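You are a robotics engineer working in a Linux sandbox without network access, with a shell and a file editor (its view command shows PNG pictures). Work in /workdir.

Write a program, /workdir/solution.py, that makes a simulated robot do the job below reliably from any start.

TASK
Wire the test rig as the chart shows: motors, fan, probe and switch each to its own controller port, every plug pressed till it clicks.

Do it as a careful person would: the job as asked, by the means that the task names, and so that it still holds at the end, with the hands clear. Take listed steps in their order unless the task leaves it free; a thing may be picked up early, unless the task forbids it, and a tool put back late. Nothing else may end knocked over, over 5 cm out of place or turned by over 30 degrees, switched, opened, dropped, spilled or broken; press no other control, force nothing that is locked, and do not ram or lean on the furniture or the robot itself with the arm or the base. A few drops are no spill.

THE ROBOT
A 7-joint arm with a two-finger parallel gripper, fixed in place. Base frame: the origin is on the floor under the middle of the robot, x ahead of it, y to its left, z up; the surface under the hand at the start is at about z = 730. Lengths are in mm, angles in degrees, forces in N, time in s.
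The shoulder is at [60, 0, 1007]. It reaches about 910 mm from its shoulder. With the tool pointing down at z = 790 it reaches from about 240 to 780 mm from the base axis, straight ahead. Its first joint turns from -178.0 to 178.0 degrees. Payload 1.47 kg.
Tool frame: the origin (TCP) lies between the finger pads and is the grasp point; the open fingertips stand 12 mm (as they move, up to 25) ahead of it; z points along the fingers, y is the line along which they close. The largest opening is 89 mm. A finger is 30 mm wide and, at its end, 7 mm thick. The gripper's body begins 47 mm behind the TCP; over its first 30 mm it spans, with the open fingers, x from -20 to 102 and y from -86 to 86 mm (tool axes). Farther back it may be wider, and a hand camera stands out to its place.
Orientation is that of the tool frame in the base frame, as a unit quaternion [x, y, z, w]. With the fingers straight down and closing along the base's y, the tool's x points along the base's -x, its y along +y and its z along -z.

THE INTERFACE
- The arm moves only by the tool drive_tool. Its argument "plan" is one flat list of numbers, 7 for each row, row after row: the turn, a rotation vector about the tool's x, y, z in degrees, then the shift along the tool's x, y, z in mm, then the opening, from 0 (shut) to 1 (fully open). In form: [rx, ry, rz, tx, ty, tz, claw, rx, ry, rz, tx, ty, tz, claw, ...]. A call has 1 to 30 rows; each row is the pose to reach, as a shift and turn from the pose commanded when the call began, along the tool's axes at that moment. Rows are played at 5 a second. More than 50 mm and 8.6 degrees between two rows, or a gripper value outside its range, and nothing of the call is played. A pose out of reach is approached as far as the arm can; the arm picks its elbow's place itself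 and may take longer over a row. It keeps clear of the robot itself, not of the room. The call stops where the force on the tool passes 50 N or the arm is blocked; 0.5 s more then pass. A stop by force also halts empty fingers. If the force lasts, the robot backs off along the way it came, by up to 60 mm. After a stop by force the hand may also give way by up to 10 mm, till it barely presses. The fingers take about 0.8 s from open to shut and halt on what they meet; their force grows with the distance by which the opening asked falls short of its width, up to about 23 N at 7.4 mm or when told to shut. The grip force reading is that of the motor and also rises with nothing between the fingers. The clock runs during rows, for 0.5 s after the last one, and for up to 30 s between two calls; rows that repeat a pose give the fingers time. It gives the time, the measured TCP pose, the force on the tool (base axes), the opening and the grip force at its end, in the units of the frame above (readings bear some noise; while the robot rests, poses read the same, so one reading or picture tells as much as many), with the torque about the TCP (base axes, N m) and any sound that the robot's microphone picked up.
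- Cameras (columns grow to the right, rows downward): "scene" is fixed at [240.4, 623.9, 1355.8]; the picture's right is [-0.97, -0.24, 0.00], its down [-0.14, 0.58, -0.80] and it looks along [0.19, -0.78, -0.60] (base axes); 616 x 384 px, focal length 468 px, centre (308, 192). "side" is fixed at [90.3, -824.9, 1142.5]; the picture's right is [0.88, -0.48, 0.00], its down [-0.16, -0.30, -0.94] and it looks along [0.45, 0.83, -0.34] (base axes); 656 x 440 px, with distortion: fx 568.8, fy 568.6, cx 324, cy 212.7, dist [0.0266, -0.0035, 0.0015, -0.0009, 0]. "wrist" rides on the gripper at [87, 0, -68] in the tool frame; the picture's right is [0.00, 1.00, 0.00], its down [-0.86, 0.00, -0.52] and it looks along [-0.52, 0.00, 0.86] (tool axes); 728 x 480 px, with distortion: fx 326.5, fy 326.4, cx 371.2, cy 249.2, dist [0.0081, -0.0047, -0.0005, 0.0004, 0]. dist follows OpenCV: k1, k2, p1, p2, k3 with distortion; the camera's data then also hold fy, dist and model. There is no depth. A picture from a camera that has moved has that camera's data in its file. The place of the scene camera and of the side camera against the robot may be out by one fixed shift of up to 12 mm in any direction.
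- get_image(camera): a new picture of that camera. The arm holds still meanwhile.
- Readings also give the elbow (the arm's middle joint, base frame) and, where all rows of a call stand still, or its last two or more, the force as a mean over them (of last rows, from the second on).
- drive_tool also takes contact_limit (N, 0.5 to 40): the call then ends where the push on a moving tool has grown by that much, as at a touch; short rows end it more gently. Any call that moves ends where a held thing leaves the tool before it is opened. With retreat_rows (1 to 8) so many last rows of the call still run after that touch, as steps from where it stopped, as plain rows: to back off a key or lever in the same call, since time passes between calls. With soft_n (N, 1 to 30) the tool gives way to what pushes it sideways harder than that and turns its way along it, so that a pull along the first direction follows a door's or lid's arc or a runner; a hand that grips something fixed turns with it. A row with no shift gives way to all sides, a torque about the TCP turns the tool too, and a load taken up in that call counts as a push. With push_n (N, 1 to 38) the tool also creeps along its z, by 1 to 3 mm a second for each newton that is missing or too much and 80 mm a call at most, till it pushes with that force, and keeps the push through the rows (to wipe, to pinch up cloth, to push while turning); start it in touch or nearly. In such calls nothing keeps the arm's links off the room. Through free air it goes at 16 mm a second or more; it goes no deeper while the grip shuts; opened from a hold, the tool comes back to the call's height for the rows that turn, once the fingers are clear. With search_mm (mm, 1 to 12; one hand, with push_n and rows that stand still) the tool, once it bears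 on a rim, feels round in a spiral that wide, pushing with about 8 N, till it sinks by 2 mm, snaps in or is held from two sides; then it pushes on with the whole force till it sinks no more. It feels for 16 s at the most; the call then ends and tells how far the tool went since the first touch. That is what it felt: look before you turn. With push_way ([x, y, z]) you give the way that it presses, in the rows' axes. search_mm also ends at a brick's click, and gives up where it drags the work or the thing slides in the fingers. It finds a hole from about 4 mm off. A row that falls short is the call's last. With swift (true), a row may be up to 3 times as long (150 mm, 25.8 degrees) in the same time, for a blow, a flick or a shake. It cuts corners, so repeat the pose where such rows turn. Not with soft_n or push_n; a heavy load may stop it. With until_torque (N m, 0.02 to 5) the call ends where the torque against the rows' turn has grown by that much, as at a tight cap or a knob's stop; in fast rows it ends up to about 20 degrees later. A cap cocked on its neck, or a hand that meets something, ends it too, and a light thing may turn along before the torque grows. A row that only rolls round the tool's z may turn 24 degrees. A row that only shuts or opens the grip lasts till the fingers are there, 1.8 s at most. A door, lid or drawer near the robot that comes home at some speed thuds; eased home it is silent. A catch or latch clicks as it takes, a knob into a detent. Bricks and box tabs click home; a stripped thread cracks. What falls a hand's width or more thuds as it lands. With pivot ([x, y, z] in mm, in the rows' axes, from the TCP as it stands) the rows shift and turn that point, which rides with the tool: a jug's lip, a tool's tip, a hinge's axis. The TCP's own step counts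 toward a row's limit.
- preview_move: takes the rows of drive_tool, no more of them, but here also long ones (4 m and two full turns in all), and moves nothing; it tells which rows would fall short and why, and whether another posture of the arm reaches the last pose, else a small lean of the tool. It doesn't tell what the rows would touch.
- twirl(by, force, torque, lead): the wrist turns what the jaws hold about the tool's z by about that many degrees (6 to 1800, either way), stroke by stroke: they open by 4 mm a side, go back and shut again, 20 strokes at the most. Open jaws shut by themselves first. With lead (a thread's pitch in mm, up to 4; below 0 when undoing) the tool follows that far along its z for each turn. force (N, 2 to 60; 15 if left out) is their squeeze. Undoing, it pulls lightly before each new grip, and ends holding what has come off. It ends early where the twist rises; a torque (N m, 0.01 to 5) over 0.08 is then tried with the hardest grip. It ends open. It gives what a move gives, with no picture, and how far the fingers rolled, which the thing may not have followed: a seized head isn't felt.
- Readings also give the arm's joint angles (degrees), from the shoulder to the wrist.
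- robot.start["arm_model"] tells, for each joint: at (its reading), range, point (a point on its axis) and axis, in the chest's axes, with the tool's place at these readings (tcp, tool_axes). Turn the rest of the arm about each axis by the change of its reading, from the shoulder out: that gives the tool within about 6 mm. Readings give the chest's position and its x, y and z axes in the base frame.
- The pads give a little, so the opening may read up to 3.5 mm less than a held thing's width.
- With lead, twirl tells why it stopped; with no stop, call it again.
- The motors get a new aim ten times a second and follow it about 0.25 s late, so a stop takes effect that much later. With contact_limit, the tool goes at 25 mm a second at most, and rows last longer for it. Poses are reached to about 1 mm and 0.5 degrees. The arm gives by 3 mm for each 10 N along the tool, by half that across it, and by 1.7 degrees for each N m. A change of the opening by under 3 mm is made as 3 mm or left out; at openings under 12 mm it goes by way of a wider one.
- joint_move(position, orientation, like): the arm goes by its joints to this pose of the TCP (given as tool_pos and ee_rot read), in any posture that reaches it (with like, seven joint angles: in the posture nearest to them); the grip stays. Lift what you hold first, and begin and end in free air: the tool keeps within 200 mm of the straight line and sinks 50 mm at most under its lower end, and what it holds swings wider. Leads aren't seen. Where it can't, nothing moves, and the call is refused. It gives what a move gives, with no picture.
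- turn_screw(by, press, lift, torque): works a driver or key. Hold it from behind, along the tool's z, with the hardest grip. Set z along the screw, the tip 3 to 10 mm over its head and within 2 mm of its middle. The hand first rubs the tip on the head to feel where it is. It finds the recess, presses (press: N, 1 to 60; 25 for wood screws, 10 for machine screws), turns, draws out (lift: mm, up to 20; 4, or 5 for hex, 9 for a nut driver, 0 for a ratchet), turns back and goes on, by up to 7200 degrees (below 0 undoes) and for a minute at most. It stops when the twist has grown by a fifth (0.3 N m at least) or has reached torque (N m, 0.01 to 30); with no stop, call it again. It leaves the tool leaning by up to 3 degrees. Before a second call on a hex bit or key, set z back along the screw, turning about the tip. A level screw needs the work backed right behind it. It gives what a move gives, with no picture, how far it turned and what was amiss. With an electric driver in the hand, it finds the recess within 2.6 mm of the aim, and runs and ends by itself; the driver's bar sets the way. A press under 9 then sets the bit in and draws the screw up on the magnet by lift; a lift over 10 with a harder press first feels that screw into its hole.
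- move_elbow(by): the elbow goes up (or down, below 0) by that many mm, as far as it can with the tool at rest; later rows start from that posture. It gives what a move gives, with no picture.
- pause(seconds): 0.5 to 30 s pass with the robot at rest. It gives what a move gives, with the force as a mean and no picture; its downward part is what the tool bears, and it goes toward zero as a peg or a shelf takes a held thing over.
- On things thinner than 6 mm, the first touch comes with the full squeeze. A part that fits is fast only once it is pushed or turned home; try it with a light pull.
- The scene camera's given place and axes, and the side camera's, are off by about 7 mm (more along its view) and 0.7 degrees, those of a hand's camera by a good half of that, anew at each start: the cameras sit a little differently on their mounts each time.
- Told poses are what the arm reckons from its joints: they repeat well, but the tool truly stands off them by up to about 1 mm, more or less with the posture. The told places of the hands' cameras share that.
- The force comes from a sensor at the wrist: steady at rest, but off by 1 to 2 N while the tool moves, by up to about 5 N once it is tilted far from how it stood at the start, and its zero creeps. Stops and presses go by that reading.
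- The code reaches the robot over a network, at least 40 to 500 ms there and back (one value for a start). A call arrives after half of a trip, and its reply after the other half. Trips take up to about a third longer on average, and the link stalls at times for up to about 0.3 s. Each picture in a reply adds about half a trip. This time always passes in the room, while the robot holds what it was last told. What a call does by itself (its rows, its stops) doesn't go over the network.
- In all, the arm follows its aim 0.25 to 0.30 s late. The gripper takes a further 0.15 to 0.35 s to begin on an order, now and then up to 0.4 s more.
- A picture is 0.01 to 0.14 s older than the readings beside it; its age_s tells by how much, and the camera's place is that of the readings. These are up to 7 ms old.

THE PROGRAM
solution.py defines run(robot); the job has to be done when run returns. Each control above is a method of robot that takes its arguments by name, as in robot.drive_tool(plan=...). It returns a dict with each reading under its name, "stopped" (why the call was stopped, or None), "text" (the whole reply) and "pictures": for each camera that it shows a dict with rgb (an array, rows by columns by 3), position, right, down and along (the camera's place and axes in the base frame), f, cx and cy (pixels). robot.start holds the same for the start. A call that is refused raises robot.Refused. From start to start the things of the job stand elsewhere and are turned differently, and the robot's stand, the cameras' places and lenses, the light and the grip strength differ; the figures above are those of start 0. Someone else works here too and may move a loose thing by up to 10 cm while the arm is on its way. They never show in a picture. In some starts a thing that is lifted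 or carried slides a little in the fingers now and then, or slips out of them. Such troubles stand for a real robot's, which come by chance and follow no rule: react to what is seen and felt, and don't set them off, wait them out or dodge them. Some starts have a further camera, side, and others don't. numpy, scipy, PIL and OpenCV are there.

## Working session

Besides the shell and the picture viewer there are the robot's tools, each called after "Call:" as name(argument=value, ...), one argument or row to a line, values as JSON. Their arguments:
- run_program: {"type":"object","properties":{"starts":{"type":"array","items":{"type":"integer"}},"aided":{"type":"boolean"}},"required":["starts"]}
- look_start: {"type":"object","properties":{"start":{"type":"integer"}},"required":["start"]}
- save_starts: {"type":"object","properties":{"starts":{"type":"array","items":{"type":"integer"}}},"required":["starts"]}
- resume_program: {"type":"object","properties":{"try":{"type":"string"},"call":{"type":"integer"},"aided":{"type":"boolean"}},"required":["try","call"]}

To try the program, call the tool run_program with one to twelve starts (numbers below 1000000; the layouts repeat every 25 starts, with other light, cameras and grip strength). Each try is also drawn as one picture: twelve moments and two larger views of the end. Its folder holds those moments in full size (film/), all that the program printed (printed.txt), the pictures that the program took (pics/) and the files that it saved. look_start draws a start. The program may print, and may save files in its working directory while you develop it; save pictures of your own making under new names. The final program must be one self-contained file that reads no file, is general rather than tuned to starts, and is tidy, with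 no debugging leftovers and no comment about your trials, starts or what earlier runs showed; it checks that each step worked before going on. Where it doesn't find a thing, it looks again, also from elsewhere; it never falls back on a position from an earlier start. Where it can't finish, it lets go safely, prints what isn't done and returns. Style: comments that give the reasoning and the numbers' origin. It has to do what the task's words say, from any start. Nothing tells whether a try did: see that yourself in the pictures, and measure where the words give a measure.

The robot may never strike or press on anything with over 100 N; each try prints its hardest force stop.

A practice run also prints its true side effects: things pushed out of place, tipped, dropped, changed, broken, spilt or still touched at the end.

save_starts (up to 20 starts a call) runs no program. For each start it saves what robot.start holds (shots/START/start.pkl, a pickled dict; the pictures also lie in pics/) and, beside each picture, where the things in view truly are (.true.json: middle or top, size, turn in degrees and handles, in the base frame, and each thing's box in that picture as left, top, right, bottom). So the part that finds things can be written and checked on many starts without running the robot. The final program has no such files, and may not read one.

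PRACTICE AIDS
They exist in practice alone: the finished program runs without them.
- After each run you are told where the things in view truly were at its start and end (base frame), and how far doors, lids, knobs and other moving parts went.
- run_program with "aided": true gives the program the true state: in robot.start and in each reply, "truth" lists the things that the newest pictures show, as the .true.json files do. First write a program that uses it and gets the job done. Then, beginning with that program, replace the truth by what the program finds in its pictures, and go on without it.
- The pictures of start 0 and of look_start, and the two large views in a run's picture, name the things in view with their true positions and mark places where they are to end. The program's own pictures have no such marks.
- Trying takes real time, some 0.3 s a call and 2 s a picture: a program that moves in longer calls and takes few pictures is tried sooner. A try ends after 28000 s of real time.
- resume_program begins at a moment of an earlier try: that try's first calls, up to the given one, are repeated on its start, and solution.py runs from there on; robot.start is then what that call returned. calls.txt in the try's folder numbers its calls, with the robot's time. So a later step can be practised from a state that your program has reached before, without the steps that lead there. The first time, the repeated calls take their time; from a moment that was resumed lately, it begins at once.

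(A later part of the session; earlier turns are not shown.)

```bash
cd /workdir && wc -l src/*.py && cat src/p7_job.py
```

```text
   12 src/dev.py
   83 src/p1_base.py
  179 src/p2_arm.py
  261 src/p3_rig.py
  335 src/p4_plug.py
  188 src/p5_room.py
  103 src/p6_insert.py
  647 src/p7_job.py
 1808 total


# ---------------------------------------------------------------- the job

NEUTRAL = vec(0, -20, 0, 125, 0, 55, 0)     # hand high over the bench's front, every joint free

# Rig-frame target, distance, yaw and lean of the views that calibrate the camera:
# two far apart for its turn, three from around for its shift.
CALIBRATION = [((60, 190, 5), 340, 0, 28), ((60, -190, 5), 340, 0, 28), ((40, 0, 25), 270, -80, 5),
               ((40, 0, 25), 270, 80, 5), ((40, 0, 25), 270, 160, -10)]

# Rig-frame target, distance and lean of the views that cover the leads' reach.
OVERVIEW = [((-20, -20, 5), 400, 19), ((100, -230, 5), 390, 32), ((100, 200, 5), 390, 32),
            ((-135, 140, 5), 320, 12), ((-135, -180, 5), 320, 12)]

# For a plug that those do not show: nearer views, row by row.
SEARCH = [((x, y, 5), 330 if x > -100 and abs(y) < 250 else 270, 19)
          for x, way in ((-190, 1), (-60, -1), (90, 1)) for y in (-300, -130, 40, 210)[::way]]


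# Along the row of ports, so that one side of each port is still free. The probe and
# the fan come before the ports in front of them, over which the camera has to hang.
ORDER = ["height probe", "end switch", "cooling fan", "extruder motor", "gantry motor", "bed motor"]
ATTEMPTS = 12       # steps and tries for one plug
PATIENCE = 2900.0   # s; the whole job takes about 2000
NEAR = 60.0         # a move this short leaves the curl in a cable as it is
TAUT = 393.0        # from a socket to the middle of the lead's other plug; 400 pulls with 1 N


def holding(arm):
    """Whether the shut fingers have something between them; a cable reads 2 to 3 mm."""
    return arm.claw == 0 and arm.opening > 1


class Job:
    def __init__(self, robot):
        self.arm = Arm(robot)
        self.kinematics = self.arm.kinematics
        self.rig, self.mount, self.gain = None, np.zeros(6), np.ones(3)
        self.filled = []        # sockets whose plug has clicked
        self.plugs, self.cables, self.room = [], None, None
        self.stale = True       # whether those three need a new look
        self.rest = []          # black plugs that are not of the lead in hand
        self.spots = []         # where the plug in hand has been laid so far
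        self.pops = 0           # pulled-out plugs that have been looked for

    # ------------------------------------------------------------ moving and looking

    def sweep_gap(self, a, b):
        """Least margin of the hand, the elbow and the robot's own foot on the way
        between two postures, unless that at an end is as small."""
        gaps = []
        for t in np.linspace(0, 1, 12):
            p, R, points, _ = self.kinematics.forward(a + (b - a) * t)
            over = headroom(self.rig, p, R) if self.rig else p[2] - BENCH_Z - 180
            gaps.append(min(over, points[3, 2] - BENCH_Z - 200, np.hypot(*p[:2]) - 200))
        return min(gaps) - min(gaps[0], gaps[-1], 0)

    def routes(self, goal):
        """Ways to a posture, the simplest first."""
        def raised(q, by):
            p, R = self.kinematics.forward(q)[:2]
            return (self.kinematics.follow([(p + by * UP, R)], q) or [q])[0]

        yield [goal]
        for by in (120, 220):
            a, b = raised(self.arm.q, by), raised(goal, by)
            # With the upper arm upright, the elbow changes sides without the hand dipping.
            upright = (a + b) / 2 * vec(1, 0, 1, 0, 1, 0, 1) + vec(0, -10, 0, 120, 0, 60, 0)
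            for vias in ([b], [a], [upright], [NEUTRAL], [a, b], [NEUTRAL, b], [a, NEUTRAL], [a, upright, b], [a, NEUTRAL, b]):
                yield vias + [goal]

    def travel(self, goal):
        """The empty hand to a posture, high enough over everything."""
        best = (-np.inf, None)
        for route in self.routes(goal):
            gap = min(self.sweep_gap(a, b) for a, b in zip([self.arm.q] + route, route))
            if gap > best[0]:
                best = (gap, route)
            if gap > -8:
                break
        log("travel", len(best[1]), round(best[0]))  #dev
        for q in best[1]:
            self.arm.swing(q)

    def view(self):
        return View(self.arm.picture(), self.mount, self.gain)

    def look(self, target, distance, yaw=0, lean=19):
        """A view of the target, with another lean if need be; None if out of reach."""
        for change in (0, -12, 12, -24):
            chain = self.kinematics.postures([view_pose(target, distance, yaw, lean + change)], self.arm.q)[0]
            if chain:
                self.travel(chain[0])
                return self.view()
        return None

    def survey(self):
        """Find the rig, and calibrate the hand camera on it."""
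        self.arm.grip(0)
        for x, y, distance in ((560, 0, 400), (480, 120, 430), (480, -120, 430), (660, 0, 400)):
            view = self.look(vec(x, y, BENCH_Z), distance)
            rig = view and find_rig(view)
            if rig is None:
                continue
            rig, _, error = calibrate([view], rig)
            if error < 0.7:
                views = [self.look(rig.world(target), distance, rig.yaw + yaw, lean)
                         for target, distance, yaw, lean in CALIBRATION]
                rig, mount, error = calibrate([view] + [v for v in views if v], rig)
                log("rig", rig.origin, rig.yaw, mount, error)  #dev
                if error < 0.7:
                    self.rig, self.mount, self.gain = rig, mount, white_balance(view, rig)
                    return
        raise Trouble("the rig was not found")

    def overview(self, misses=0):
        """Find the loose plugs. Each time that one was missed, look harder and from other places."""
        rig = self.rig
        self.arm.grip(0)
        aside = 45 * heading(137 * misses) * (misses > 1)
        views = [self.look(rig.world(target) + aside, distance, rig.yaw, lean)
                 for target, distance, lean in (SEARCH if misses else OVERVIEW)]
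        views = [view for view in views if view]
        if self.arm.sounds.count("pop") > self.pops:
            # A black cable can pass for a mouth in one view, but not in two.
            self.filled = [socket for socket in self.filled if sum(mouth_shows(view, rig, socket) for view in views) < 2]
        self.pops = self.arm.sounds.count("pop")
        xs, ys = rig.plan_axes()
        level = BENCH_Z + BODY_HEIGHT + 30 * (misses % 3 == 2)
        self.plugs = find_plugs(views, rig, self.filled, xs[:-110], ys, level, everywhere=misses > 0)
        self.cables, self.room = bench_maps(views, rig)
        self.stale = False
        log("SEEN", misses, "".join(sorted(plug.colour[2] for plug in self.plugs)), len(self.filled))  #dev
        for plug in self.plugs: log("  plug", plug, self.rig.local(plug.middle), plug.views)  #dev

    def inspect(self, plug):
        """The plug as three near views show it; the hand keeps above the cables."""
        self.arm.grip(0)
        yaw, distance = bearing(plug.p) / 2, 250 if self.rig.support(plug.middle) == BENCH_Z else 320
        views = [self.look(plug.middle + plug_axes(yaw) @ aside, distance, yaw) for aside in ((-45, 55, 0), (-45, -55, 0), (35, 0, 0))]
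        xs, ys = (c + np.arange(-130, 130.0) for c in plug.p[:2])
        near = find_plugs([view for view in views if view], self.rig, self.filled, xs, ys, plug.p[2] + BODY_HEIGHT / 2)
        near = [found for found in near if not is_among(found, self.others(plug))]
        self.plugs = self.others(plug) + near
        found = min((found for found in near if found.colour == plug.colour),
                    key=lambda found: np.linalg.norm(found.middle - plug.middle), default=None)
        if found is None:
            raise Trouble(f"the {plug.colour} plug does not show from near")
        log("  INSPECT", found, self.rig.local(found.middle), found.views, "moved", found.middle - plug.middle)  #dev
        return found

    def approach(self, plug, posture, pose, height):
        """Come down to so high over the plug's grasp pose, and return how it lies now:
        someone may have moved it, and the hand may push its cable on the way."""
        arm = self.arm
        arm.grip(GRASP_OPENING)
        self.travel(posture)
        found = refind_plug(self.view(), plug)
        if found is None:
            raise Trouble(f"the {plug.colour} plug is no longer where it was")
        p, R = pose(found)
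        if not arm.move(p + 60 * UP, R, step=20, contact_limit=8) or not arm.move(p + height * UP, R, step=5, contact_limit=8):
            raise Awkward(f"something is in the hand's way over the {plug.colour} plug")
        return refind_plug(self.view(), found) or found

    def others(self, plug):
        return [other for other in self.plugs if not is_among(other, [plug])]

    def boxes(self, plug):
        return obstacles(self.rig, self.filled, self.others(plug))

    # ------------------------------------------------------------ planning

    def carries(self, pick, grip, socket):
        """For each way in which the gripped plug can enter the socket: the camera's
        side, and the poses from over the pick to the seat."""
        for facing in grip.facings():
            seat = grip.seat_pose(self.rig, socket, facing)
            if clearance(self.rig, *seat, obstacles(self.rig, self.filled), grip.width) > -1:
                # To a port the way is free; to a device it leads over the arched leads.
                top = seat[0][2] + 75 if is_port(socket) else BENCH_Z + 240
                yield facing, [*carry_poses(pick, seat, top), seat]

    def route(self, plug, socket):
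        """The posture over the plug from which it can be picked as it lies and brought
        to the socket, or None."""
        grip = Grip(heel_range(socket)[1], plug.on_side)
        pick = pick_pose(self.rig, plug, grip.behind)
        flat = -9 < plug.dip < 20 and lift_of(self.rig, plug) < 5.5 and self.rig.support(plug.middle) <= BENCH_Z + PLATE_TOP
        if not flat or clearance(self.rig, *pick, self.boxes(plug)) < 0:
            return None
        options = [self.kinematics.postures([(pick[0] + 110 * UP, pick[1]), pick, *poses], self.arm.q, key=1)
                   for _, poses in self.carries(pick, grip, socket)]
        chain = min(options, key=lambda option: option[1], default=[None])[0]
        return chain and chain[0]

    def free_spots(self, plug, socket, anchor):
        """Places on bare bench from which the plug can be picked, with its cable trailing
        back: to the anchor, if its other end is plugged in."""
        rig, options = self.rig, []
        behind = rig.world(anchor) if anchor else plug.point(-200, 0, 0)
        empty = [port[1] for _, port, _ in WIRING.values() if port not in self.filled]
        for x, y in np.mgrid[-230:-69:20, -350:276:25].reshape(2, -1).T:
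            p = rig.world((x, y, BODY_HEIGHT / 2))
            reach, way, line = np.hypot(*(p - behind)[:2]), np.linalg.norm(p - plug.p), bearing(p - behind)
            # A place that has been tried is not tried again soon.
            cost = sum(max(0, 3 - np.linalg.norm(p - tried) / 30) for tried in self.spots)
            if way < NEAR and self.spots:
                # Laid out once and still askew, it has a curled cable; it is turned where it lies.
                cost, line = 0.3 * len(self.spots) + way / 60, line + wrap(plug.yaw - bearing(plug.p - behind))
                bends = [(bend, abs(bend) / 60) for bend in range(-80, 81, 20) if bend or way > 30]
            elif way > 30 and ((250 < reach < 345) if anchor else (200 < reach < 450)):
                # The cable keeps the bend that it gets at the port, so it should not lean over empty ones.
                cost += way / 150 if anchor is None else (
                    abs(reach - 315) / 40 + way / 500 + any((port - anchor[1]) * (y - anchor[1]) > 0 for port in empty))
                bends = [(bend, abs(bend) / 25) for bend in range(-45, 46, 15)]
            else:
                continue
            for bend, effort in bends:
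                spot = Plug(plug.colour, p, plug_axes(line + bend))
                # The wrist bends most for a plug that heads toward the robot.
                strain = 1.5 * np.cos(np.radians(spot.yaw - bearing(p))) ** 2
                options.append((cost + effort + self.crowding(spot) + strain, bend, spot))
        options.sort(key=lambda option: option[0])
        # Let go, a plug turns by some 15 degrees, and its cable takes back up to 0.6 of a
        # bend. One on its side may stay so or fall flat.
        rolls = (0, 90) if plug.on_side else (0,)
        for play in (15, 0):
            for _, bend, spot in options[:100]:
                turns = (min(0, -0.6 * bend) - play, max(0, -0.6 * bend) + play) if play else (0,)
                if all(self.route(Plug(None, spot.p, plug_axes(spot.yaw + by, 0, roll)), socket) is not None
                       for roll in rolls[:1 + bool(play)] for by in turns):
                    yield spot

    def crowding(self, spot):
        """0 if there is bare bench for the fingers around a plug that lies so."""
        return max(0, 28 - on_plan(self.room, self.rig, np.array([spot.point(-5, 0, 0), spot.point(-22, 0, 0)])).min()) / 4

    def is_folded(self, plug):
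        return self.rig.local(plug.p)[0] > -100 and twin_of(plug, self.others(plug)) is not None

    def spots_across(self, plug):
        """For a lead that lies folded beside the rig. Plugged in from there, it would swing
        its other end against the rig; drawn across the front, it opens out on free bench."""
        y, side = (-170, -1) if self.rig.local(plug.p)[1] > 0 else (110, 1)
        for yaw in (100, 130, 160):     # the wrist may not turn all the way
            yield from sorted((Plug(plug.colour, self.rig.world((x, y + aside, BODY_HEIGHT / 2)), plug_axes(self.rig.yaw + side * yaw))
                               for x in (-130, -110, -150) for aside in (0, 35, -35)), key=self.crowding)[:4]

    def pinches(self, plug, scatter):
        """The best pinch that leaves the hand room, for the camera at the nose and at the cable."""
        boxes = self.boxes(plug)
        options = pinches(self.rig, plug, boxes, scatter)[:150]
        ways = (options, map(Pinch.flipped, options))
        return [pinch for way in ways for pinch in islice(
            (pinch for pinch in way if clearance(self.rig, pinch.p, pinch.R, boxes, pinch.opening, 1) > -0.5), 1)]

    def lay_poses(self, plug, pinch, spot, anchor):
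        """From over the pinch out to the front of the rig, on to over the spot, as far
        out as the lead reaches, and down."""
        x, y, _ = self.rig.local(pinch.p)
        high = max(pinch.p[2] + 25, BENCH_Z + (120 if x > -70 else 80))
        out, end = self.rig.world((-160 if x > -70 else x, y, 0)), spot.middle + pinch.along * spot.axes[:, 0]
< truncated lines 275-367 >
...* UP, R), (p, R), (p + length * away, R)], arm.q)[0]
                if chain:
                    log("DRAW", plug, self.rig.local(plug.middle), side, offset, length)  #dev
                    arm.grip(0)
                    self.travel(chain[0])
                    if arm.move(p + 12 * UP, R, step=15, contact_limit=6):
                        arm.move(p - 4 * UP, R, step=2, contact_limit=3)
                        arm.shift(length * away, step=3, push_n=4)
                    self.rise(p[2] + 110)
                    self.plugs = self.others(plug)
                    return plug.moved(length / 2 * away)
        return None

    # ------------------------------------------------------------ plugging in

    def roll_flat(self, plug, p, R):
        """Its cable holds the plug on an edge, and level fingers would jam on its diagonal.
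        They take it rolled, roll it onto its face and stay loosely around it."""
        arm = self.arm
        level, rolled = (pick_pose(self.rig, plug, 0, roll) for roll in (0, np.clip(0.6 * plug.tipped, -16, 16)))
        low = p + rolled[0] - level[0]
        arm.grip(NARROW_OPENING)
        arm.move(low + 6 * UP, rolled[1], step=5, contact_limit=6)
        arm.move(low - 4 * UP, rolled[1], step=1.5, contact_limit=3)
        arm.shift(HEEL_GAP * UP)
        arm.grip(0)
        log("  ROLL %.0f early %.1f open %.1f" % (plug.tipped, arm.p[2] - low[2], arm.opening))  #dev
        arm.move(p + 5 * UP, R, step=2, hold=1)
        arm.grip(max(arm.opening, 11) + 1.5)

    def pick(self, plug, socket, posture):
        """Grip the plug so that it can go into the socket."""
        arm, (least, best, most) = self.arm, heel_range(socket)
        plug = self.approach(plug, posture, lambda found: pick_pose(self.rig, found, best), 18)
        p, R = pick_pose(self.rig, plug, best)
        high = lift_of(self.rig, plug) if lift_of(self.rig, plug) > 1.5 and abs(plug.dip) > 6 else 0
        # The pads jam on a plug that is rolled by 18 to 52 degrees.
        jams = abs(plug.tipped) > (34 if plug.on_side else 14)
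        for _ in range(5):
            if jams:
                self.roll_flat(plug, p, R)
            if arm.p[2] > p[2] + 8:
                arm.move(p + 6 * UP, R, step=5, contact_limit=6)
            arm.move(p - 4 * UP, R, step=1.5, contact_limit=3)
            ground = arm.p[2]
            if ground > p[2] + 1.5:
                raise Awkward(f"something lies under the fingers beside the {plug.colour} plug")
            arm.shift((HEEL_GAP + high) * UP)
            arm.grip(0)
            # A plug that its cable tilts is gripped higher and then bedded flat on the ground.
            free = arm.force[2]
            for _ in range(4):
                if high and arm.p[2] > ground + HEEL_GAP and arm.force[2] < free + 6:
                    arm.shift(-1.5 * UP, hold=1)
            on_side = arm.opening < (BODY_WIDTH + BODY_HEIGHT) / 2
            grip = Grip(best, on_side, max(HEEL_GAP, arm.p[2] - ground) if high else HEEL_GAP)
            log("  grip early %.1f high %.1f gap %.1f open %.1f" % (ground - p[2], high, grip.gap, arm.opening))  #dev
            if abs(arm.opening - grip.width) < 0.8:
                grip = grip.measured(self.view(), 12)
                if grip is None:
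                    raise Awkward(f"the {plug.colour} plug does not show between the fingers")
                if least < grip.behind < most:
                    return grip
                p = vec(*arm.p[:2], p[2]) + (grip.behind - best) * heading(plug.yaw)
            elif BODY_HEIGHT < arm.opening < 18.5 and not jams:
                jams = True
            else:
                raise Awkward(f"the fingers did not shut on the {plug.colour} plug's sides")
            arm.grip(NARROW_OPENING)
            arm.move(p + 2 * UP, R, step=4, hold=1)
        raise Awkward(f"got no good grip on the {plug.colour} plug")

    def insert(self, grip, socket, facing):
        """Hover over the socket and take the seat's place from one picture of it and
        the plug, so that the arm's and the camera's errors cancel. True if the plug clicked."""
        arm = self.arm
        p, R = grip.seat_pose(self.rig, socket, facing)
        arm.move(p + 45 * UP, R, step=12, contact_limit=8)
        arm.move(p + (NOSE_LENGTH + 7) * UP, R, step=5, contact_limit=8)
        view = self.view()
        grip = grip.measured(view, 6) or grip
        if arm.p[2] > p[2] + NOSE_LENGTH + 15 or grip.behind < heel_range(socket)[0] - 1.5:
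            return False        # the way is blocked, or the plug has slid back between the fingers
        p, R = grip.seat_pose(self.rig, socket, facing)
        return Insertion(arm, p + rig_offset(view, self.rig), R).run()

    def plug_in(self, plug, socket, posture):
        arm = self.arm
        grip = self.pick(plug, socket, posture)
        pick, ways = (arm.p, arm.R), []
        for facing, poses in self.carries(pick, grip, socket):
            chain = self.kinematics.follow(poses[1:], arm.q)
            if chain:
                ways.append((self.kinematics.strain(np.array(chain)).max() + abs(chain[-1] - arm.q).max() / 200, facing, poses))
        if not ways:
            raise Awkward(f"the {plug.colour} plug cannot reach its socket in this grip")
        _, facing, poses = min(ways)
        arm.shift(45 * UP, step=12)
        arm.pass_through(poses[1:])
        if arm.opening < 8:
            raise Trouble(f"the {plug.colour} plug slipped from the fingers")
        if not self.insert(grip, socket, facing):
            self.rise(poses[-2][0][2])
            if arm.opening > 8:
                arm.pass_through([*poses[-2::-1], pick])
                arm.move(pick[0] + UP, pick[1], step=5, contact_limit=4)
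            raise Awkward(f"the {plug.colour} plug did not go in")
        log("SEATED", socket, facing)  #dev
        self.filled.append(socket)
        self.stale = True
        arm.grip(grip.width + 10)
        self.rise(BENCH_Z + 250)

    def rise(self, height):
        """Up out of the cables, gently: a plug pulls out at 10 N. Where the hand has
        hooked one, it slips out from under it, first away from the camera's side."""
        arm = self.arm
        away = bearing(-arm.R[:, 0])
        for k in range(8):
            if arm.p[2] > height - 5 or arm.move(vec(*arm.p[:2], height), step=10, contact_limit=5):
                return
            log("HOOKED", arm.p, arm.force)  #dev
            arm.shift(-5 * UP)
            arm.shift(30 * heading(away + (0, 90, -90, -90, 90, 180, 180, 0)[k]), step=10, contact_limit=5)

    def let_go(self):
        """Set down whatever the fingers hold, and get clear."""
        arm = self.arm
        if holding(arm):
            gap = clearance(self.rig, arm.p, arm.R, obstacles(self.rig, self.filled), arm.opening)
            if gap > 8:
                arm.shift((4 - gap) * UP, step=10, contact_limit=3)
        if arm.claw == 0:
            arm.grip(arm.opening + 9)
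        self.rise(BENCH_Z + (250 if self.rig.local(arm.p)[0] > -60 else 130))

    # ------------------------------------------------------------ lead by lead

    def drawback(self, plug, partners, socket):
        """For the choice of the end that goes first. The other end comes to rest about
        280 mm from the port; from nearer it is pushed about, and may roll or climb the rig."""
        if self.is_folded(plug):
            return abs(self.rig.local(plug.p)[1]) / 30      # the inner plug draws the lead open
        reaches = [np.hypot(*(other.p - self.rig.world(socket))[:2]) for other in partners if other is not plug]
        return (self.route(plug, socket) is None) + sum(max((270 - reach) / 50, (reach - 330) / 150, 0) for reach in reaches)

    def advance(self, plug, socket, anchor, failures):
        """Plug it in if it lies well, else move it. Returns about how it lies then, if that is known."""
        if anchor is None and self.is_folded(plug):
            self.lay_out(plug, self.spots_across(plug), None, failures)
            self.stale, self.spots = True, []
            return None
        posture = None if failures else self.route(plug, socket)
        if posture is None:
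            return self.lay_out(plug, self.free_spots(plug, socket, anchor), anchor, failures)
        log("PICK", plug, self.rig.local(plug.middle), socket)  #dev
        self.plug_in(plug, socket, posture)
        return None

    def connect(self, socket, choose, anchor):
        """Put one of the plugs that choose offers into the socket. anchor is the socket
        that holds the lead's other end, or None."""
        plug, tried, misses, self.spots = None, [], 0, []

        def failures(plug):
            """How often it has been handled and still lies as it did."""
            return sum(np.linalg.norm(plug.p - was.p) < 15 and abs(wrap(plug.yaw - was.yaw)) < 20 for was in tried)

        for _ in range(ATTEMPTS):
            if socket in self.filled or self.arm.time > PATIENCE:
                break
            try:
                if plug is None:
                    if self.stale:
                        self.overview(misses)
                    plugs = choose(misses)
                    if not plugs:
                        raise Trouble("a plug was not seen")
                    plug = min(plugs, key=lambda plug: 2 * failures(plug) + (
                        len(plugs) > 1 and self.drawback(plug, [] if anchor else plugs, socket)))
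                plug = self.inspect(plug)
                moved = self.advance(plug, socket, anchor, failures(plug))
                tried.append(plug)
                plug = moved
            except Trouble as trouble:
                log("TROUBLE", trouble)  #dev
                tried += [plug] if plug else []
                # An awkward plug is still about where it was; after anything else, look afresh.
                if not isinstance(trouble, Awkward) or failures(plug) > 3:
                    misses += plug is None or failures(plug) > 1
                    plug, self.stale = None, True
                self.let_go()
            except Exception:  #dev
                import traceback; log("BUG", traceback.format_exc()); print(traceback.format_exc()[-400:])  #dev
                plug, self.stale = None, True; self.let_go()  #dev
        if socket not in self.filled:
            raise Trouble("a plug could not be brought home")

    def loose(self, colour):
        return [plug for plug in self.plugs if plug.colour == colour]

    def ends_in(self, name):
        return sum(socket in self.filled for socket in WIRING[name][1:])

    def black_leads(self):
        """The pairs of loose black plugs that share a cable, and the plugs left over."""
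        pairs, odd = [], self.loose("black")
        for partner in (lambda plug: trace(plug, odd, self.cables, self.rig)[0], lambda plug: twin_of(plug, odd)):
            for plug in list(odd):
                other = plug in odd and partner(plug)
                if other:
                    pairs.append([plug, other])
                    odd = [left for left in odd if left not in (plug, other)]
        return pairs, odd

    def on_rig(self, plugs):
        return any(self.rig.support(plug.middle) > BENCH_Z for plug in plugs)

    def topmost(self, name, due):
        """The lead that lies over this one, or over that in turn. Lifted from under
        another, a lead would carry it onto the rig."""
        colour, others = WIRING[name][0], [other for other in due if WIRING[other][0] != WIRING[name][0]]
        plugs = [plug for plug in self.loose(colour) if not self.is_folded(plug)]
        tracks = [track for plug in plugs[:2] for end, track in [trace(plug, plugs, self.cables, self.rig)] if end]
        over = lying_over(tracks[0], colour, self.cables, self.rig) if tracks else []
        return next((self.topmost(other, others) for other in others if WIRING[other][0] in over), name)

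    def wire(self, name):
        colour, port, socket = WIRING[name]
        # Leads of this colour, besides this one, that lie loose.
        alike = sum(WIRING[other][0] == colour and not self.ends_in(other) for other in WIRING if other != name)

        def first_end(misses):
            plugs = self.loose(colour)
            if alike:
                pairs, odd = self.black_leads()
                pairs += [odd] if odd and len(pairs) == alike else []
                # The leads in front go before the coiled ones beside the rig, which need the room.
                plugs = min(pairs, default=[], key=lambda pair: (
                    not self.on_rig(pair), self.rig.local(pair[0].p)[0] > -80, self.rig.local(pair[0].p)[1]))
            self.rest = [plug for plug in self.loose(colour) if plug not in plugs]
            return plugs

        def second_end(misses):
            """The plugs of the other black leads are those that have not moved, or that pair up."""
            plugs = [plug for plug in self.loose(colour) if not (alike and is_among(plug, self.rest))]
            if len(self.loose(colour)) - len(plugs) < 2 * alike:
                pairs, odd = self.black_leads()
                plugs = [plug for plug in plugs if plug in odd and (len(pairs) == alike or misses)]
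            return plugs

        if not self.ends_in(name):
            self.connect(port, first_end, None)
        anchor, free = (port, socket) if port in self.filled else (socket, port)
        self.connect(free, second_end, anchor)

    def work(self):
        """Wire lead after lead, and give each that fails a second turn."""
        turns = dict.fromkeys(ORDER, 0)
        while True:
            if self.stale:
                self.overview(misses=int(self.arm.sounds.count("pop") > self.pops))
            # With two black leads half wired, their loose ends could not be told apart.
            begun = [WIRING[name][0] for name in ORDER if self.ends_in(name) == 1]
            due = [name for name in ORDER if turns[name] < 2 and self.ends_in(name) == (WIRING[name][0] in begun)]
            if not due or self.arm.time > PATIENCE:
                return
            # A lead that has been dragged onto the rig is in the others' way.
            name = min(due, key=lambda name: (turns[name], -self.ends_in(name), not self.on_rig(self.loose(WIRING[name][0]))))
            if not self.ends_in(name):
                name = self.topmost(name, due)
            turns[name] += 1
            log("WIRE", name, round(self.arm.time))  #dev
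            try:
                self.wire(name)
            except Trouble as trouble:
                print(f"{name}: {trouble}.")


def run(robot):
    job = Job(robot)
    try:
        job.survey()
        job.work()
        job.travel(NEUTRAL)
    except Trouble as trouble:
        print(f"Stopped: {trouble}.")
    for name in ORDER:
        if job.ends_in(name) < 2:
            print(f"Not wired: {name}.")
    print(len(job.filled), "".join(s[0] for s in job.arm.sounds), "loose", len(job.plugs))  #dev
```

```bash
cd /workdir && sed -n 268,380p src/p7_job.py
```

```text
        if anchor and not (self.spots and np.linalg.norm(spot.p - plug.p) < NEAR):
            behind = self.rig.world(anchor)
            far = behind + (TAUT + pinch.along) * heading(bearing(end - behind))
        stations = [((pinch.p + out) / 2, high - TIPS, 0)] if x > -70 else []
        stations += [(out + (end - out) * k / 3, high - TIPS, (k + 1) / 4) for k in range(4)]
        stations += [(far, BENCH_Z + 55, 1), (end, BENCH_Z, 1)]
        return ([(vec(*pinch.p[:2], z), pinch.R) for z in (pinch.p[2] + 110, pinch.p[2], high)]
                + [from_above(vec(*p[:2], z), yaw + about * turned) for p, z, turned in stations])

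    # ------------------------------------------------------------ laying a plug out

    def lay_plan(self, plug, options, spots, anchor):
        """The first spot that one of these pinches can bring the plug to: the spot, the
        pinch and its postures."""
        for spot in islice(spots, 15):
            ways = [(self.lay_poses(plug, pinch, spot, anchor), pinch) for pinch in options]
            plans = [(*self.kinematics.postures(poses, self.arm.q, key=1), pinch) for poses, pinch in ways
                     if all(np.hypot(*p[:2]) > 215 for p, _ in poses)]      # clear of the robot's foot
            chain, _, pinch = min(plans, key=lambda plan: plan[1], default=(None, None, None))
            if chain:
                return spot, pinch, chain
        raise Awkward(f"found no way to lay the {plug.colour} plug out")

    def lead(self, pose, posture):
        """Straight on with a lead in the fingers, feeling for a snag."""
        arm = self.arm
        arm.move(*pose, step=15, contact_limit=5)
        if arm.touched:
            raise Trouble("a lead has snagged")
        if abs(arm.q - posture).max() > 40 or np.linalg.norm(arm.p - pose[0]) > 10:
            arm.swing(posture)

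    def lay_out(self, plug, spots, anchor, failures):
        """Take the plug from above, lay it on one of the spots, and return about how it lies."""
        arm, scatter = self.arm, max(0, 0.7 * failures - 0.4)
        options = self.pinches(plug, scatter)
        # A pinch on the cable may catch another one with it, so it is not the first choice.
        if not options or (max(pinch.along for pinch in options) < -15 and (failures + (abs(plug.dip) > 10)) % 2 == 0):
            drawn = self.draw_off(plug)
            if drawn:
                return drawn
        if not options:
            raise Trouble(f"the fingers cannot get at the {plug.colour} plug")
        spot, planned, chain = self.lay_plan(plug, options, spots, anchor)
        log("LAY", plug, self.rig.local(plug.middle), "along", planned.along, "op", planned.opening, "->", round(spot.yaw), self.rig.local(spot.middle))  #dev

        def pinch_at(found):
            if np.linalg.norm(found.p - plug.p) < 1.5:
                return planned
            for pinch in self.pinches(found, scatter):
                if pinch.R[:, 0] @ planned.R[:, 0] > 0:
                    return pinch
            raise Awkward(f"the {plug.colour} plug has moved out of the fingers' way")

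        self.plugs = self.others(plug)
        found = self.approach(plug, chain[0], lambda found: (pinch_at(found).p, pinch_at(found).R), 35)
        pinch = pinch_at(found)
        arm.grip(pinch.opening)
        arm.move(pinch.p + 18 * UP, pinch.R, step=6, contact_limit=6, hold=1)
        arm.move(pinch.p - UP, pinch.R, step=2, contact_limit=3)
        arm.grip(0)
        log("  pinched along", pinch.along, "op", pinch.opening, "high %.1f" % (arm.p - pinch.p)[2], "width", arm.opening)  #dev
        if not holding(arm) or arm.opening > 19:
            raise Awkward(f"the fingers missed the {plug.colour} plug")
        *way, far, place = self.lay_poses(plug, pinch, spot, anchor)[2:]
        self.spots.append(spot.p)
        for pose, posture in zip(way, chain[2:]):
            self.lead(pose, posture)
        if anchor:
            # The leads keep their bends and spring back into them, unless pulled straight.
            arm.move(*far, step=3, contact_limit=2.5)
            log("  pulled", round(np.hypot(*(arm.p - self.rig.world(anchor))[:2]) - pinch.along), arm.force)  #dev
        if not holding(arm):
            raise Trouble(f"the {plug.colour} plug slipped from the fingers")
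        arm.move(place[0] + 25 * UP, place[1], step=12, contact_limit=6)
        arm.move(place[0] + UP, place[1], step=3, contact_limit=3)
        arm.grip(GRASP_OPENING)
        arm.shift(110 * UP, step=20)
        return spot

    def draw_off(self, plug):
        """No finger fits between the plug and a wall: the shut fingers press on it and draw
        it away. Returns about how it lies then, or None if they cannot get at it."""
        arm, boxes = self.arm, self.boxes(plug)
        top = plug.middle + (BODY_WIDTH if plug.on_side else BODY_HEIGHT) / 2 * UP
        for length, offset, side, flip in product((70, 30), (11, 15), (90, -90), (0, 180)):
            away = heading(plug.yaw + side)
            p, R = from_above(top + offset * away, plug.yaw + side + flip)
            if all(clearance(self.rig, p + way * away, R, boxes, 0, 1.5) > 0 for way in np.linspace(0, length, 6)):
                chain = self.kinematics.postures([(p + 110 * UP, R), (p, R), (p + length * away, R)], arm.q)[0]
                if chain:
                    log("DRAW", plug, self.rig.local(plug.middle), side, offset, length)  #dev
                    arm.grip(0)
                    self.travel(chain[0])
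                    if arm.move(p + 12 * UP, R, step=15, contact_limit=6):
                        arm.move(p - 4 * UP, R, step=2, contact_limit=3)
                        arm.shift(length * away, step=3, push_n=4)
                    self.rise(p[2] + 110)
                    self.plugs = self.others(plug)
                    return plug.moved(length / 2 * away)
        return None

    # ------------------------------------------------------------ plugging in

    def roll_flat(self, plug, p, R):
        """Its cable holds the plug on an edge, and level fingers would jam on its diagonal.
        They take it rolled, roll it onto its face and stay loosely around it."""
        arm = self.arm
        level, rolled = (pick_pose(self.rig, plug, 0, roll) for roll in (0, np.clip(0.6 * plug.tipped, -16, 16)))
        low = p + rolled[0] - level[0]
        arm.grip(NARROW_OPENING)
        arm.move(low + 6 * UP, rolled[1], step=5, contact_limit=6)
        arm.move(low - 4 * UP, rolled[1], step=1.5, contact_limit=3)
```

```bash
cd /workdir && cat src/p1_base.py src/p2_arm.py src/p6_insert.py
```

```text
import re
from itertools import accumulate, islice, product

import cv2
import numpy as np
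from scipy.ndimage import gaussian_filter, map_coordinates
from scipy.optimize import least_squares
from scipy.spatial.transform import Rotation

# ---------------------------------------------------------------- geometry

UP = np.array([0.0, 0.0, 1.0])


def vec(*values):
    return np.array(values, float)


def unit(v):
    return v / np.linalg.norm(v)


def heading(degrees):
    """Level unit vector, turned from the base's x."""
    return vec(np.cos(np.radians(degrees)), np.sin(np.radians(degrees)), 0)


def bearing(v):
    return np.degrees(np.arctan2(v[1], v[0]))


def wrap(degrees):
    return (degrees + 180) % 360 - 180


def turn(rotvec):
    """Rotation matrix of a rotation vector in degrees."""
    return cv2.Rodrigues(np.radians(np.array(rotvec, float)))[0]


def turn_of(R):
    return Rotation.from_matrix(R).as_rotvec(degrees=True)


def plug_axes(yaw, dip=0.0, roll=0.0):
    """Axes (nose, side, top) of a plug that heads to yaw with its nose dipped."""
    return turn([0, 0, yaw]) @ turn([0, dip, 0]) @ turn([roll, 0, 0])


def hand_axes(axes, lean):
    """Tool axes for a grip on a plug's sides. With lean 0 the fingers point at
    its top face, with 90 along its nose; the camera is on the side of the top."""
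    c, s = np.cos(np.radians(lean)), np.sin(np.radians(lean))
    return axes @ np.array([[c, 0, s], [0, -1, 0], [s, 0, -c]])


# ------------------------------------------------- the things (measured, mm)

# Rig frame: origin on the bench under the middle of the controller's row of
# ports, x toward the devices, y along the row. Sizes were triangulated from
# hand-camera pictures.
BENCH_Z = 730.0
PLATE_TOP, CONTROLLER_TOP = 12.0, 38.0
NOSE_WIDTH = {"black": 12.0, "red": 7.0, "blue": 9.5, "yellow": 9.5}

# The chart: device -> lead colour, controller port, device socket (mouths).
WIRING = {
    "extruder motor": ("black", (0, 16, 40), (122, 140, 62)),    # port EXTR
    "cooling fan": ("red", (0, -16, 40), (122, 84, 34)),         # port FAN
    "bed motor": ("black", (0, 80, 40), (122, 28, 62)),          # port BED
    "height probe": ("blue", (0, -80, 40), (122, -28, 34)),      # port PROBE
    "gantry motor": ("black", (0, 48, 40), (122, -84, 62)),      # port GANTRY
    "end switch": ("yellow", (0, -48, 40), (122, -140, 34)),     # port STOP
}

# Plug frame: origin in the middle of the shoulder, x along the nose.
BODY_LENGTH, BODY_WIDTH, BODY_HEIGHT, NOSE_LENGTH = 16.0, 14.0, 10.0, 7.0
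LEAD_LENGTH = 400.0


# The hand: tool frame.
FULL_OPENING = 89.0
CAMERA = vec(87, 0, -68)


# ---------------------------------------------------------------- the arm

class Trouble(Exception):
    """A step did not work; the job tries again from a fresh look."""


class Awkward(Trouble):
    """A plug cannot be gripped as it lies."""


class Kinematics:
    """The arm's joints. Postures are chosen here, because a chain of straight moves
    would wind the wrist up against its limits. q is a posture or a stack of them."""

    def __init__(self, start):
        model = start["arm_model"]
        chest, axes = vec(*start["chest position"]), np.array(start["chest axes"], float)
        points = np.vstack([model["point"], model["tcp"]]) @ axes + chest
        self.zero, self.base, self.links = np.array(model["at"], float), points[0], np.diff(points, axis=0)
        self.axes = np.array([unit(a) for a in model["axis"] @ axes])
        self.crosses = np.cross(np.eye(3), self.axes[:, None])      # as matrices, for Rodrigues' formula
        self.R = Rotation.from_matrix((model["tool_axes"] @ axes).T).as_matrix()
        self.low, self.high = np.array(model["range"], float).T + [[4], [-4]]
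        # Elbow and wrist stay bent one way, and short of where the robot stops to spare itself.
        self.low[[3, 5]], self.high[[1, 3, 5]] = (8, 10), (85, 176, 140)

    def forward(self, q):
        """TCP, tool axes, and a point and the direction of each joint's axis."""
        angle = np.radians(q - self.zero)[..., None, None]
        turns = np.eye(3) + np.sin(angle) * self.crosses + (1 - np.cos(angle)) * (self.crosses @ self.crosses)
        frames = np.stack(list(accumulate(np.moveaxis(turns, -3, 0), np.matmul)), -3)
        links, axes = ((frames @ local[..., None])[..., 0] for local in (self.links, self.axes))
        ends = self.base + links.cumsum(-2)
        return ends[..., 6, :], frames[..., 6, :, :] @ self.R, ends - links, axes

    def off_centre(self, q):
        return (2 * q - self.low - self.high) / (self.high - self.low)

    def inverse(self, p, R, q, rounds):
        """Postures for a pose near each of q, and which were found. Spare freedom shuns the limits."""
        i, j = [1, 2, 0], [2, 0, 1]
        for k in range(rounds):
            tcp, now, points, axes = self.forward(q)
            left, levers = R @ now.swapaxes(1, 2), (tcp[:, None] - points) / 300
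            axis = (left[:, j, i] - left[:, i, j]) / 2
            sine = np.linalg.norm(axis, axis=1) + 1e-9
            angle = np.arctan2(sine, (left.trace(0, 1, 2) - 1) / 2)
            error = np.hstack([(p - tcp) / 300, axis * (angle / sine)[:, None]])[..., None]
            J = np.dstack([axes[..., i] * levers[..., j] - axes[..., j] * levers[..., i], axes]).swapaxes(1, 2)
            pull = -0.3 * self.off_centre(q) ** 5 * (k < rounds - 6)
            for _ in range(2):      # the second time without the joints that run into a limit
                inverse = J.swapaxes(1, 2) @ np.linalg.inv(J @ J.swapaxes(1, 2) + 1e-4 * np.eye(6))
                step = (inverse @ (error - J @ pull[..., None]))[..., 0] + pull
                free = ~np.where(step < 0, q <= self.low, q >= self.high)
                if free.all():
                    break
                J, pull = J * free[:, None], pull * free
            q = np.clip(q + np.degrees(step / np.maximum(1, abs(step).max(1, keepdims=True) / 0.4)), self.low, self.high)
        return q, np.linalg.norm(error, axis=(1, 2)) < 0.003

    def strain(self, q):
        """Small for a posture with room in every joint and the elbow high and in line."""
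        first, second, third = np.moveaxis(q, -1, 0)[:3]
        low = np.maximum(0, BENCH_Z + 300 - self.forward(q)[2][..., 3, 2]) / 50
        # The robot refuses joint moves that end with the elbow far back on the left, or far out to one side.
        refused = np.maximum(0, -25 - second) / 15 * (third > 10) + np.clip((abs(first) - 85) / 10, 0, 1) * (second > 30)
        return (self.off_centre(q) ** 6).sum(-1) + (third / 150) ** 2 + low + refused

    def extend(self, chains, poses):
        """The chains of postures, led on through the poses; those that break are dropped."""
        for pose in poses:
            if len(chains):
                q, found = self.inverse(*pose, chains[:, -1], 20)
                chains = np.hstack([chains, q[:, None]])[found]
        # Where a pose needs quite another posture, the change begins at the poses before it.
        for k in range(-2, -len(poses) - 1, -1) if len(chains) else ():
            sudden = abs(chains[:, k + 1] - chains[:, k]).max(1) > 45
            if sudden.any():
                q, found = self.inverse(*poses[k], (chains[:, k - 1] + 2 * chains[:, k + 1]) / 3, 12)
                chains[sudden & found, k] = q[sudden & found]
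        # Between two postures the tool must stay near the straight line.
        tcp, midway = self.forward(chains)[0], self.forward((chains[:, 1:] + chains[:, :-1]) / 2)[0]
        stray = np.linalg.norm(midway - (tcp[:, 1:] + tcp[:, :-1]) / 2, axis=2).max(1, initial=0)
        return chains[(stray < 45) & (abs(np.diff(chains, axis=1)).max((1, 2), initial=0) < 110)]

    def follow(self, poses, q):
        """The unbroken chain of postures that leads on from q through the poses, or None."""
        return next((list(chain[1:]) for chain in self.extend(q[None, None], poses)), None)

    def postures(self, poses, now, key=0):
        """The least strained chain of postures through the poses, solved outward
        from the one numbered key, and its cost; None and infinity if there is none."""
        az = bearing(poses[key][0])
        seeds = [now, vec(az, 0, 0, 120, 0, 60, 0)]
        for s in (1, -1):
            seeds += [vec(az, 20, 0, 120, -s * 90, 70, s * 150),
                      vec(az + s * 50, 50, -s * 50, 120, -s * 30, 60, s * 140),
                      vec(az - s * 40, 50, s * 50, 100, -s * 50, 120, s * 160)]
        q, found = self.inverse(*poses[key], np.array(seeds), 36)
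        chains = self.extend(self.extend(q[found, None], poses[:key][::-1])[:, ::-1], poses[key + 1:])
        costs = self.strain(chains).max(1) + abs(chains[:, 0] - now).max(1) / 600
        return (list(chains[costs.argmin()]), costs.min()) if (costs < 4.5).any() else (None, np.inf)


class Arm:
    """Moves in base coordinates, and the newest readings."""

    def __init__(self, robot):
        self.robot = robot
        self.kinematics = Kinematics(robot.start)
        self.sounds = []
        self.note(robot.start)
        self.claw = min(1.0, self.opening / FULL_OPENING)

    def note(self, reply):
        self.p = vec(*reply["tool_pos"])
        self.R = Rotation.from_quat(reply["ee_rot"]).as_matrix()
        self.q = vec(*reply["joint angles"])
        self.force = vec(*reply["contact_force"])
        self.opening = reply["opening"]
        self.stopped = reply.get("stopped")
        self.touched = "force" in (self.stopped or "")
        self.time = reply["time"]
        self.sounds += re.findall(r"snap|pop", str(reply.get("heard")))
        log("   t%.0f" % reply["time"], self.p, "F", self.force, "op", self.opening, "q", self.q.round().astype(int), reply.get("heard") or "", (self.stopped or "")[:50])  #dev

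    def shift(self, by, turned=(0, 0, 0), step=30.0, hold=0, **options):
        """Straight move in rows of at most step mm and 7 degrees. False if stopped."""
        whole = np.r_[self.R.T @ turned, self.R.T @ by]
        rows = max(1, int(np.ceil(max(np.linalg.norm(by) / step, np.linalg.norm(turned) / 7))))
        rows = min(rows, 30 - hold)
        plan = [[*(whole * min(k + 1, rows) / rows), self.claw] for k in range(rows + hold)]
        self.note(self.robot.drive_tool(plan=np.ravel(plan).tolist(), **options))
        return not self.stopped

    def move(self, p, R=None, **options):
        """Measured from where the tool is, so each move also takes out the last one's error."""
        return self.shift(p - self.p, turn_of((self.R if R is None else R) @ self.R.T), **options)

    def grip(self, opening):
        if opening / FULL_OPENING != self.claw:
            self.claw = opening / FULL_OPENING
            self.shift(np.zeros(3), hold=3)

    def swing(self, q):
        """By the joints to the posture q. If that is refused, the tool follows
        the same way in straight pieces, which ends near that posture too."""
        p, R = self.kinematics.forward(q)[:2]
        try:
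            self.note(self.robot.joint_move(position=p.tolist(), like=q.tolist(),
                                            orientation=Rotation.from_matrix(R).as_quat().tolist()))
        except self.robot.Refused:
            log("refused", q)  #dev
            start, pieces = self.q, int(abs(q - self.q).max() / 35) + 1
            for k in range(1, pieces + 1):
                self.move(*self.kinematics.forward(start + (q - start) * k / pieces)[:2], step=20)
                if self.stopped:
                    break
        if self.stopped:
            raise Trouble("the arm met something on its way")

    def pass_through(self, poses):
        """By the joints through all of these poses but the last, which is only prepared for."""
        chain = None
        for k, pose in enumerate(poses[:-1]):
            chain = chain or self.kinematics.follow(poses[k:], self.q)
            if chain:
                self.swing(chain[0])
                chain = chain[1:] if abs(self.q - chain[0]).max() < 15 else None
            elif not self.move(*pose, step=15):
                raise Trouble("the arm met something on its way")

    def picture(self):
        reply = self.robot.get_image(camera="wrist")
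        shot = {**reply["pictures"]["wrist"], "tcp": self.p, "tool": self.R, "opening": self.opening}
        keep(shot, reply)  #dev
        return shot


# ---------------------------------------------------------------- into a socket

# Tries at a socket, in mm toward the camera and across. The mouth takes an error of
# 1 mm; along the camera's line of sight the plug's place is the less certain.
PECKS = [(0, 0), (-1.5, 0), (1.5, 0), (-3, 0), (0, 1.3), (0, -1.3), (3, 0), (-4.5, 0),
         (-1.5, 1.3), (-1.5, -1.3), (1.5, 1.3), (1.5, -1.3), (4.5, 0), (-6, 0)]
ON_RIM = (0, 3.2)
TOUCH, PUSH = 5.0, 19.0     # N; a plug clicks at about 14 and slides in the fingers at about 22


class Insertion:
    """Feeling a held plug into its socket. A hard push on the rim would turn it in the
    fingers, so it first touches lightly: the mouth lets it 1.2 mm deeper than the rim."""

    def __init__(self, arm, seat, R):
        self.arm, self.seat, self.R = arm, seat, R
        self.heard = len(arm.sounds)
        self.line, self.rest = seat, arm.force[2]

    def clicked(self):
        return self.arm.sounds[self.heard:][-1:] == ["snap"]

    def depth(self):
        """Of the nose under the rim."""
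        return NOSE_LENGTH - (self.arm.p[2] - self.seat[2])

    def beside(self, toward, across):
        _, side, top = (self.R @ GRIP_AXES).T
        return self.seat + toward * top + across * side

    def back_off(self, depth):
        for _ in range(4):
            if self.depth() > depth + 0.8 and not self.clicked():
                self.arm.move(vec(*self.line[:2], self.arm.p[2] + self.depth() - depth), self.R, step=3)

    def sink(self, force, step):
        """Down till the push is that hard. The tool is steered back onto the line at
        every step, because the arm drifts sideways under load."""
        arm = self.arm
        for _ in range(14):
            if self.clicked() or arm.force[2] - self.rest > force or self.depth() > NOSE_LENGTH + 3:
                break
            arm.move(vec(*(self.line + 0.3 * (arm.p - self.line))[:2], arm.p[2] - step), self.R, hold=1)
            log("   press", (arm.p - self.line)[:2], "depth %.1f push %.1f" % (self.depth(), arm.force[2] - self.rest), arm.sounds[self.heard:])  #dev
        return self.depth()

    def touch(self, offset, start):
        """The depth at which the nose bears on something, so far beside the seat."""
        self.back_off(start)
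        self.line = self.beside(*offset)
        for _ in range(3):
            if not self.clicked():
                self.arm.move(self.line + (NOSE_LENGTH - start) * UP, self.R, hold=1)
            if np.linalg.norm((self.arm.p - self.line)[:2]) < 0.5:
                break
        depth = self.sink(TOUCH, 1.5)
        log("  touch", offset, "depth %.1f push %.1f" % (depth, self.arm.force[2] - self.rest))  #dev
        return depth

    def wipe(self, way):
        """A cable lies on the mouth: the nose pushes it off, just over the rim."""
        log("  WIPE", way)  #dev
        self.back_off(-8)
        for offset, height, step in ((way, 8, 5), (way, 1, 2), (-way, 1, 3), (-way, 8, 5)):
            self.line = self.beside(*offset)
            self.arm.move(self.line + (NOSE_LENGTH + height) * UP, self.R, step=step, contact_limit=3)

    def push(self, rim):
        """The nose has found the mouth. If the plug goes far in without a click, it has
        slid till the fingers stand on the socket, and they take it again higher up."""
        arm, depth = self.arm, self.sink(PUSH, 2)
        if depth > rim + 2:
            self.sink(PUSH + 7, 2)      # it is in, and the socket keeps it straight
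        if depth > rim + 3 and self.depth() > rim + 5 and not self.clicked():
            log("  REGRIP")  #dev
            arm.shift(0.3 * (arm.force[2] - self.rest) * UP)    # the arm gives 0.3 mm per N
            arm.grip(max(arm.opening, 11) + 1.5)
            arm.shift(3 * UP)
            arm.grip(0)
            self.seat = self.seat + 3 * UP
            self.sink(PUSH + 7, 2)

    def run(self):
        """True if the plug clicked."""
        wipes, rim, pushes = [vec(-11, 0), vec(0, 9)], None, 0
        for offset in PECKS:
            while rim is None:
                rim = self.touch(ON_RIM, -2.5)
                if rim < -2 and wipes:
                    self.wipe(wipes.pop(0))
                    rim = None
            if not -2 < rim < 3.5 or self.arm.opening < 8 or self.clicked():
                break       # the plug does not sit in the fingers as it did
            if self.touch(offset, rim - 2) > rim + 0.6:
                self.push(rim)
                rim, pushes = None, pushes + 1
            if self.clicked() or pushes == 3:
                break
        self.back_off(-3)
        log("  insertion", self.clicked(), offset, pushes)  #dev
        return self.clicked()
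```

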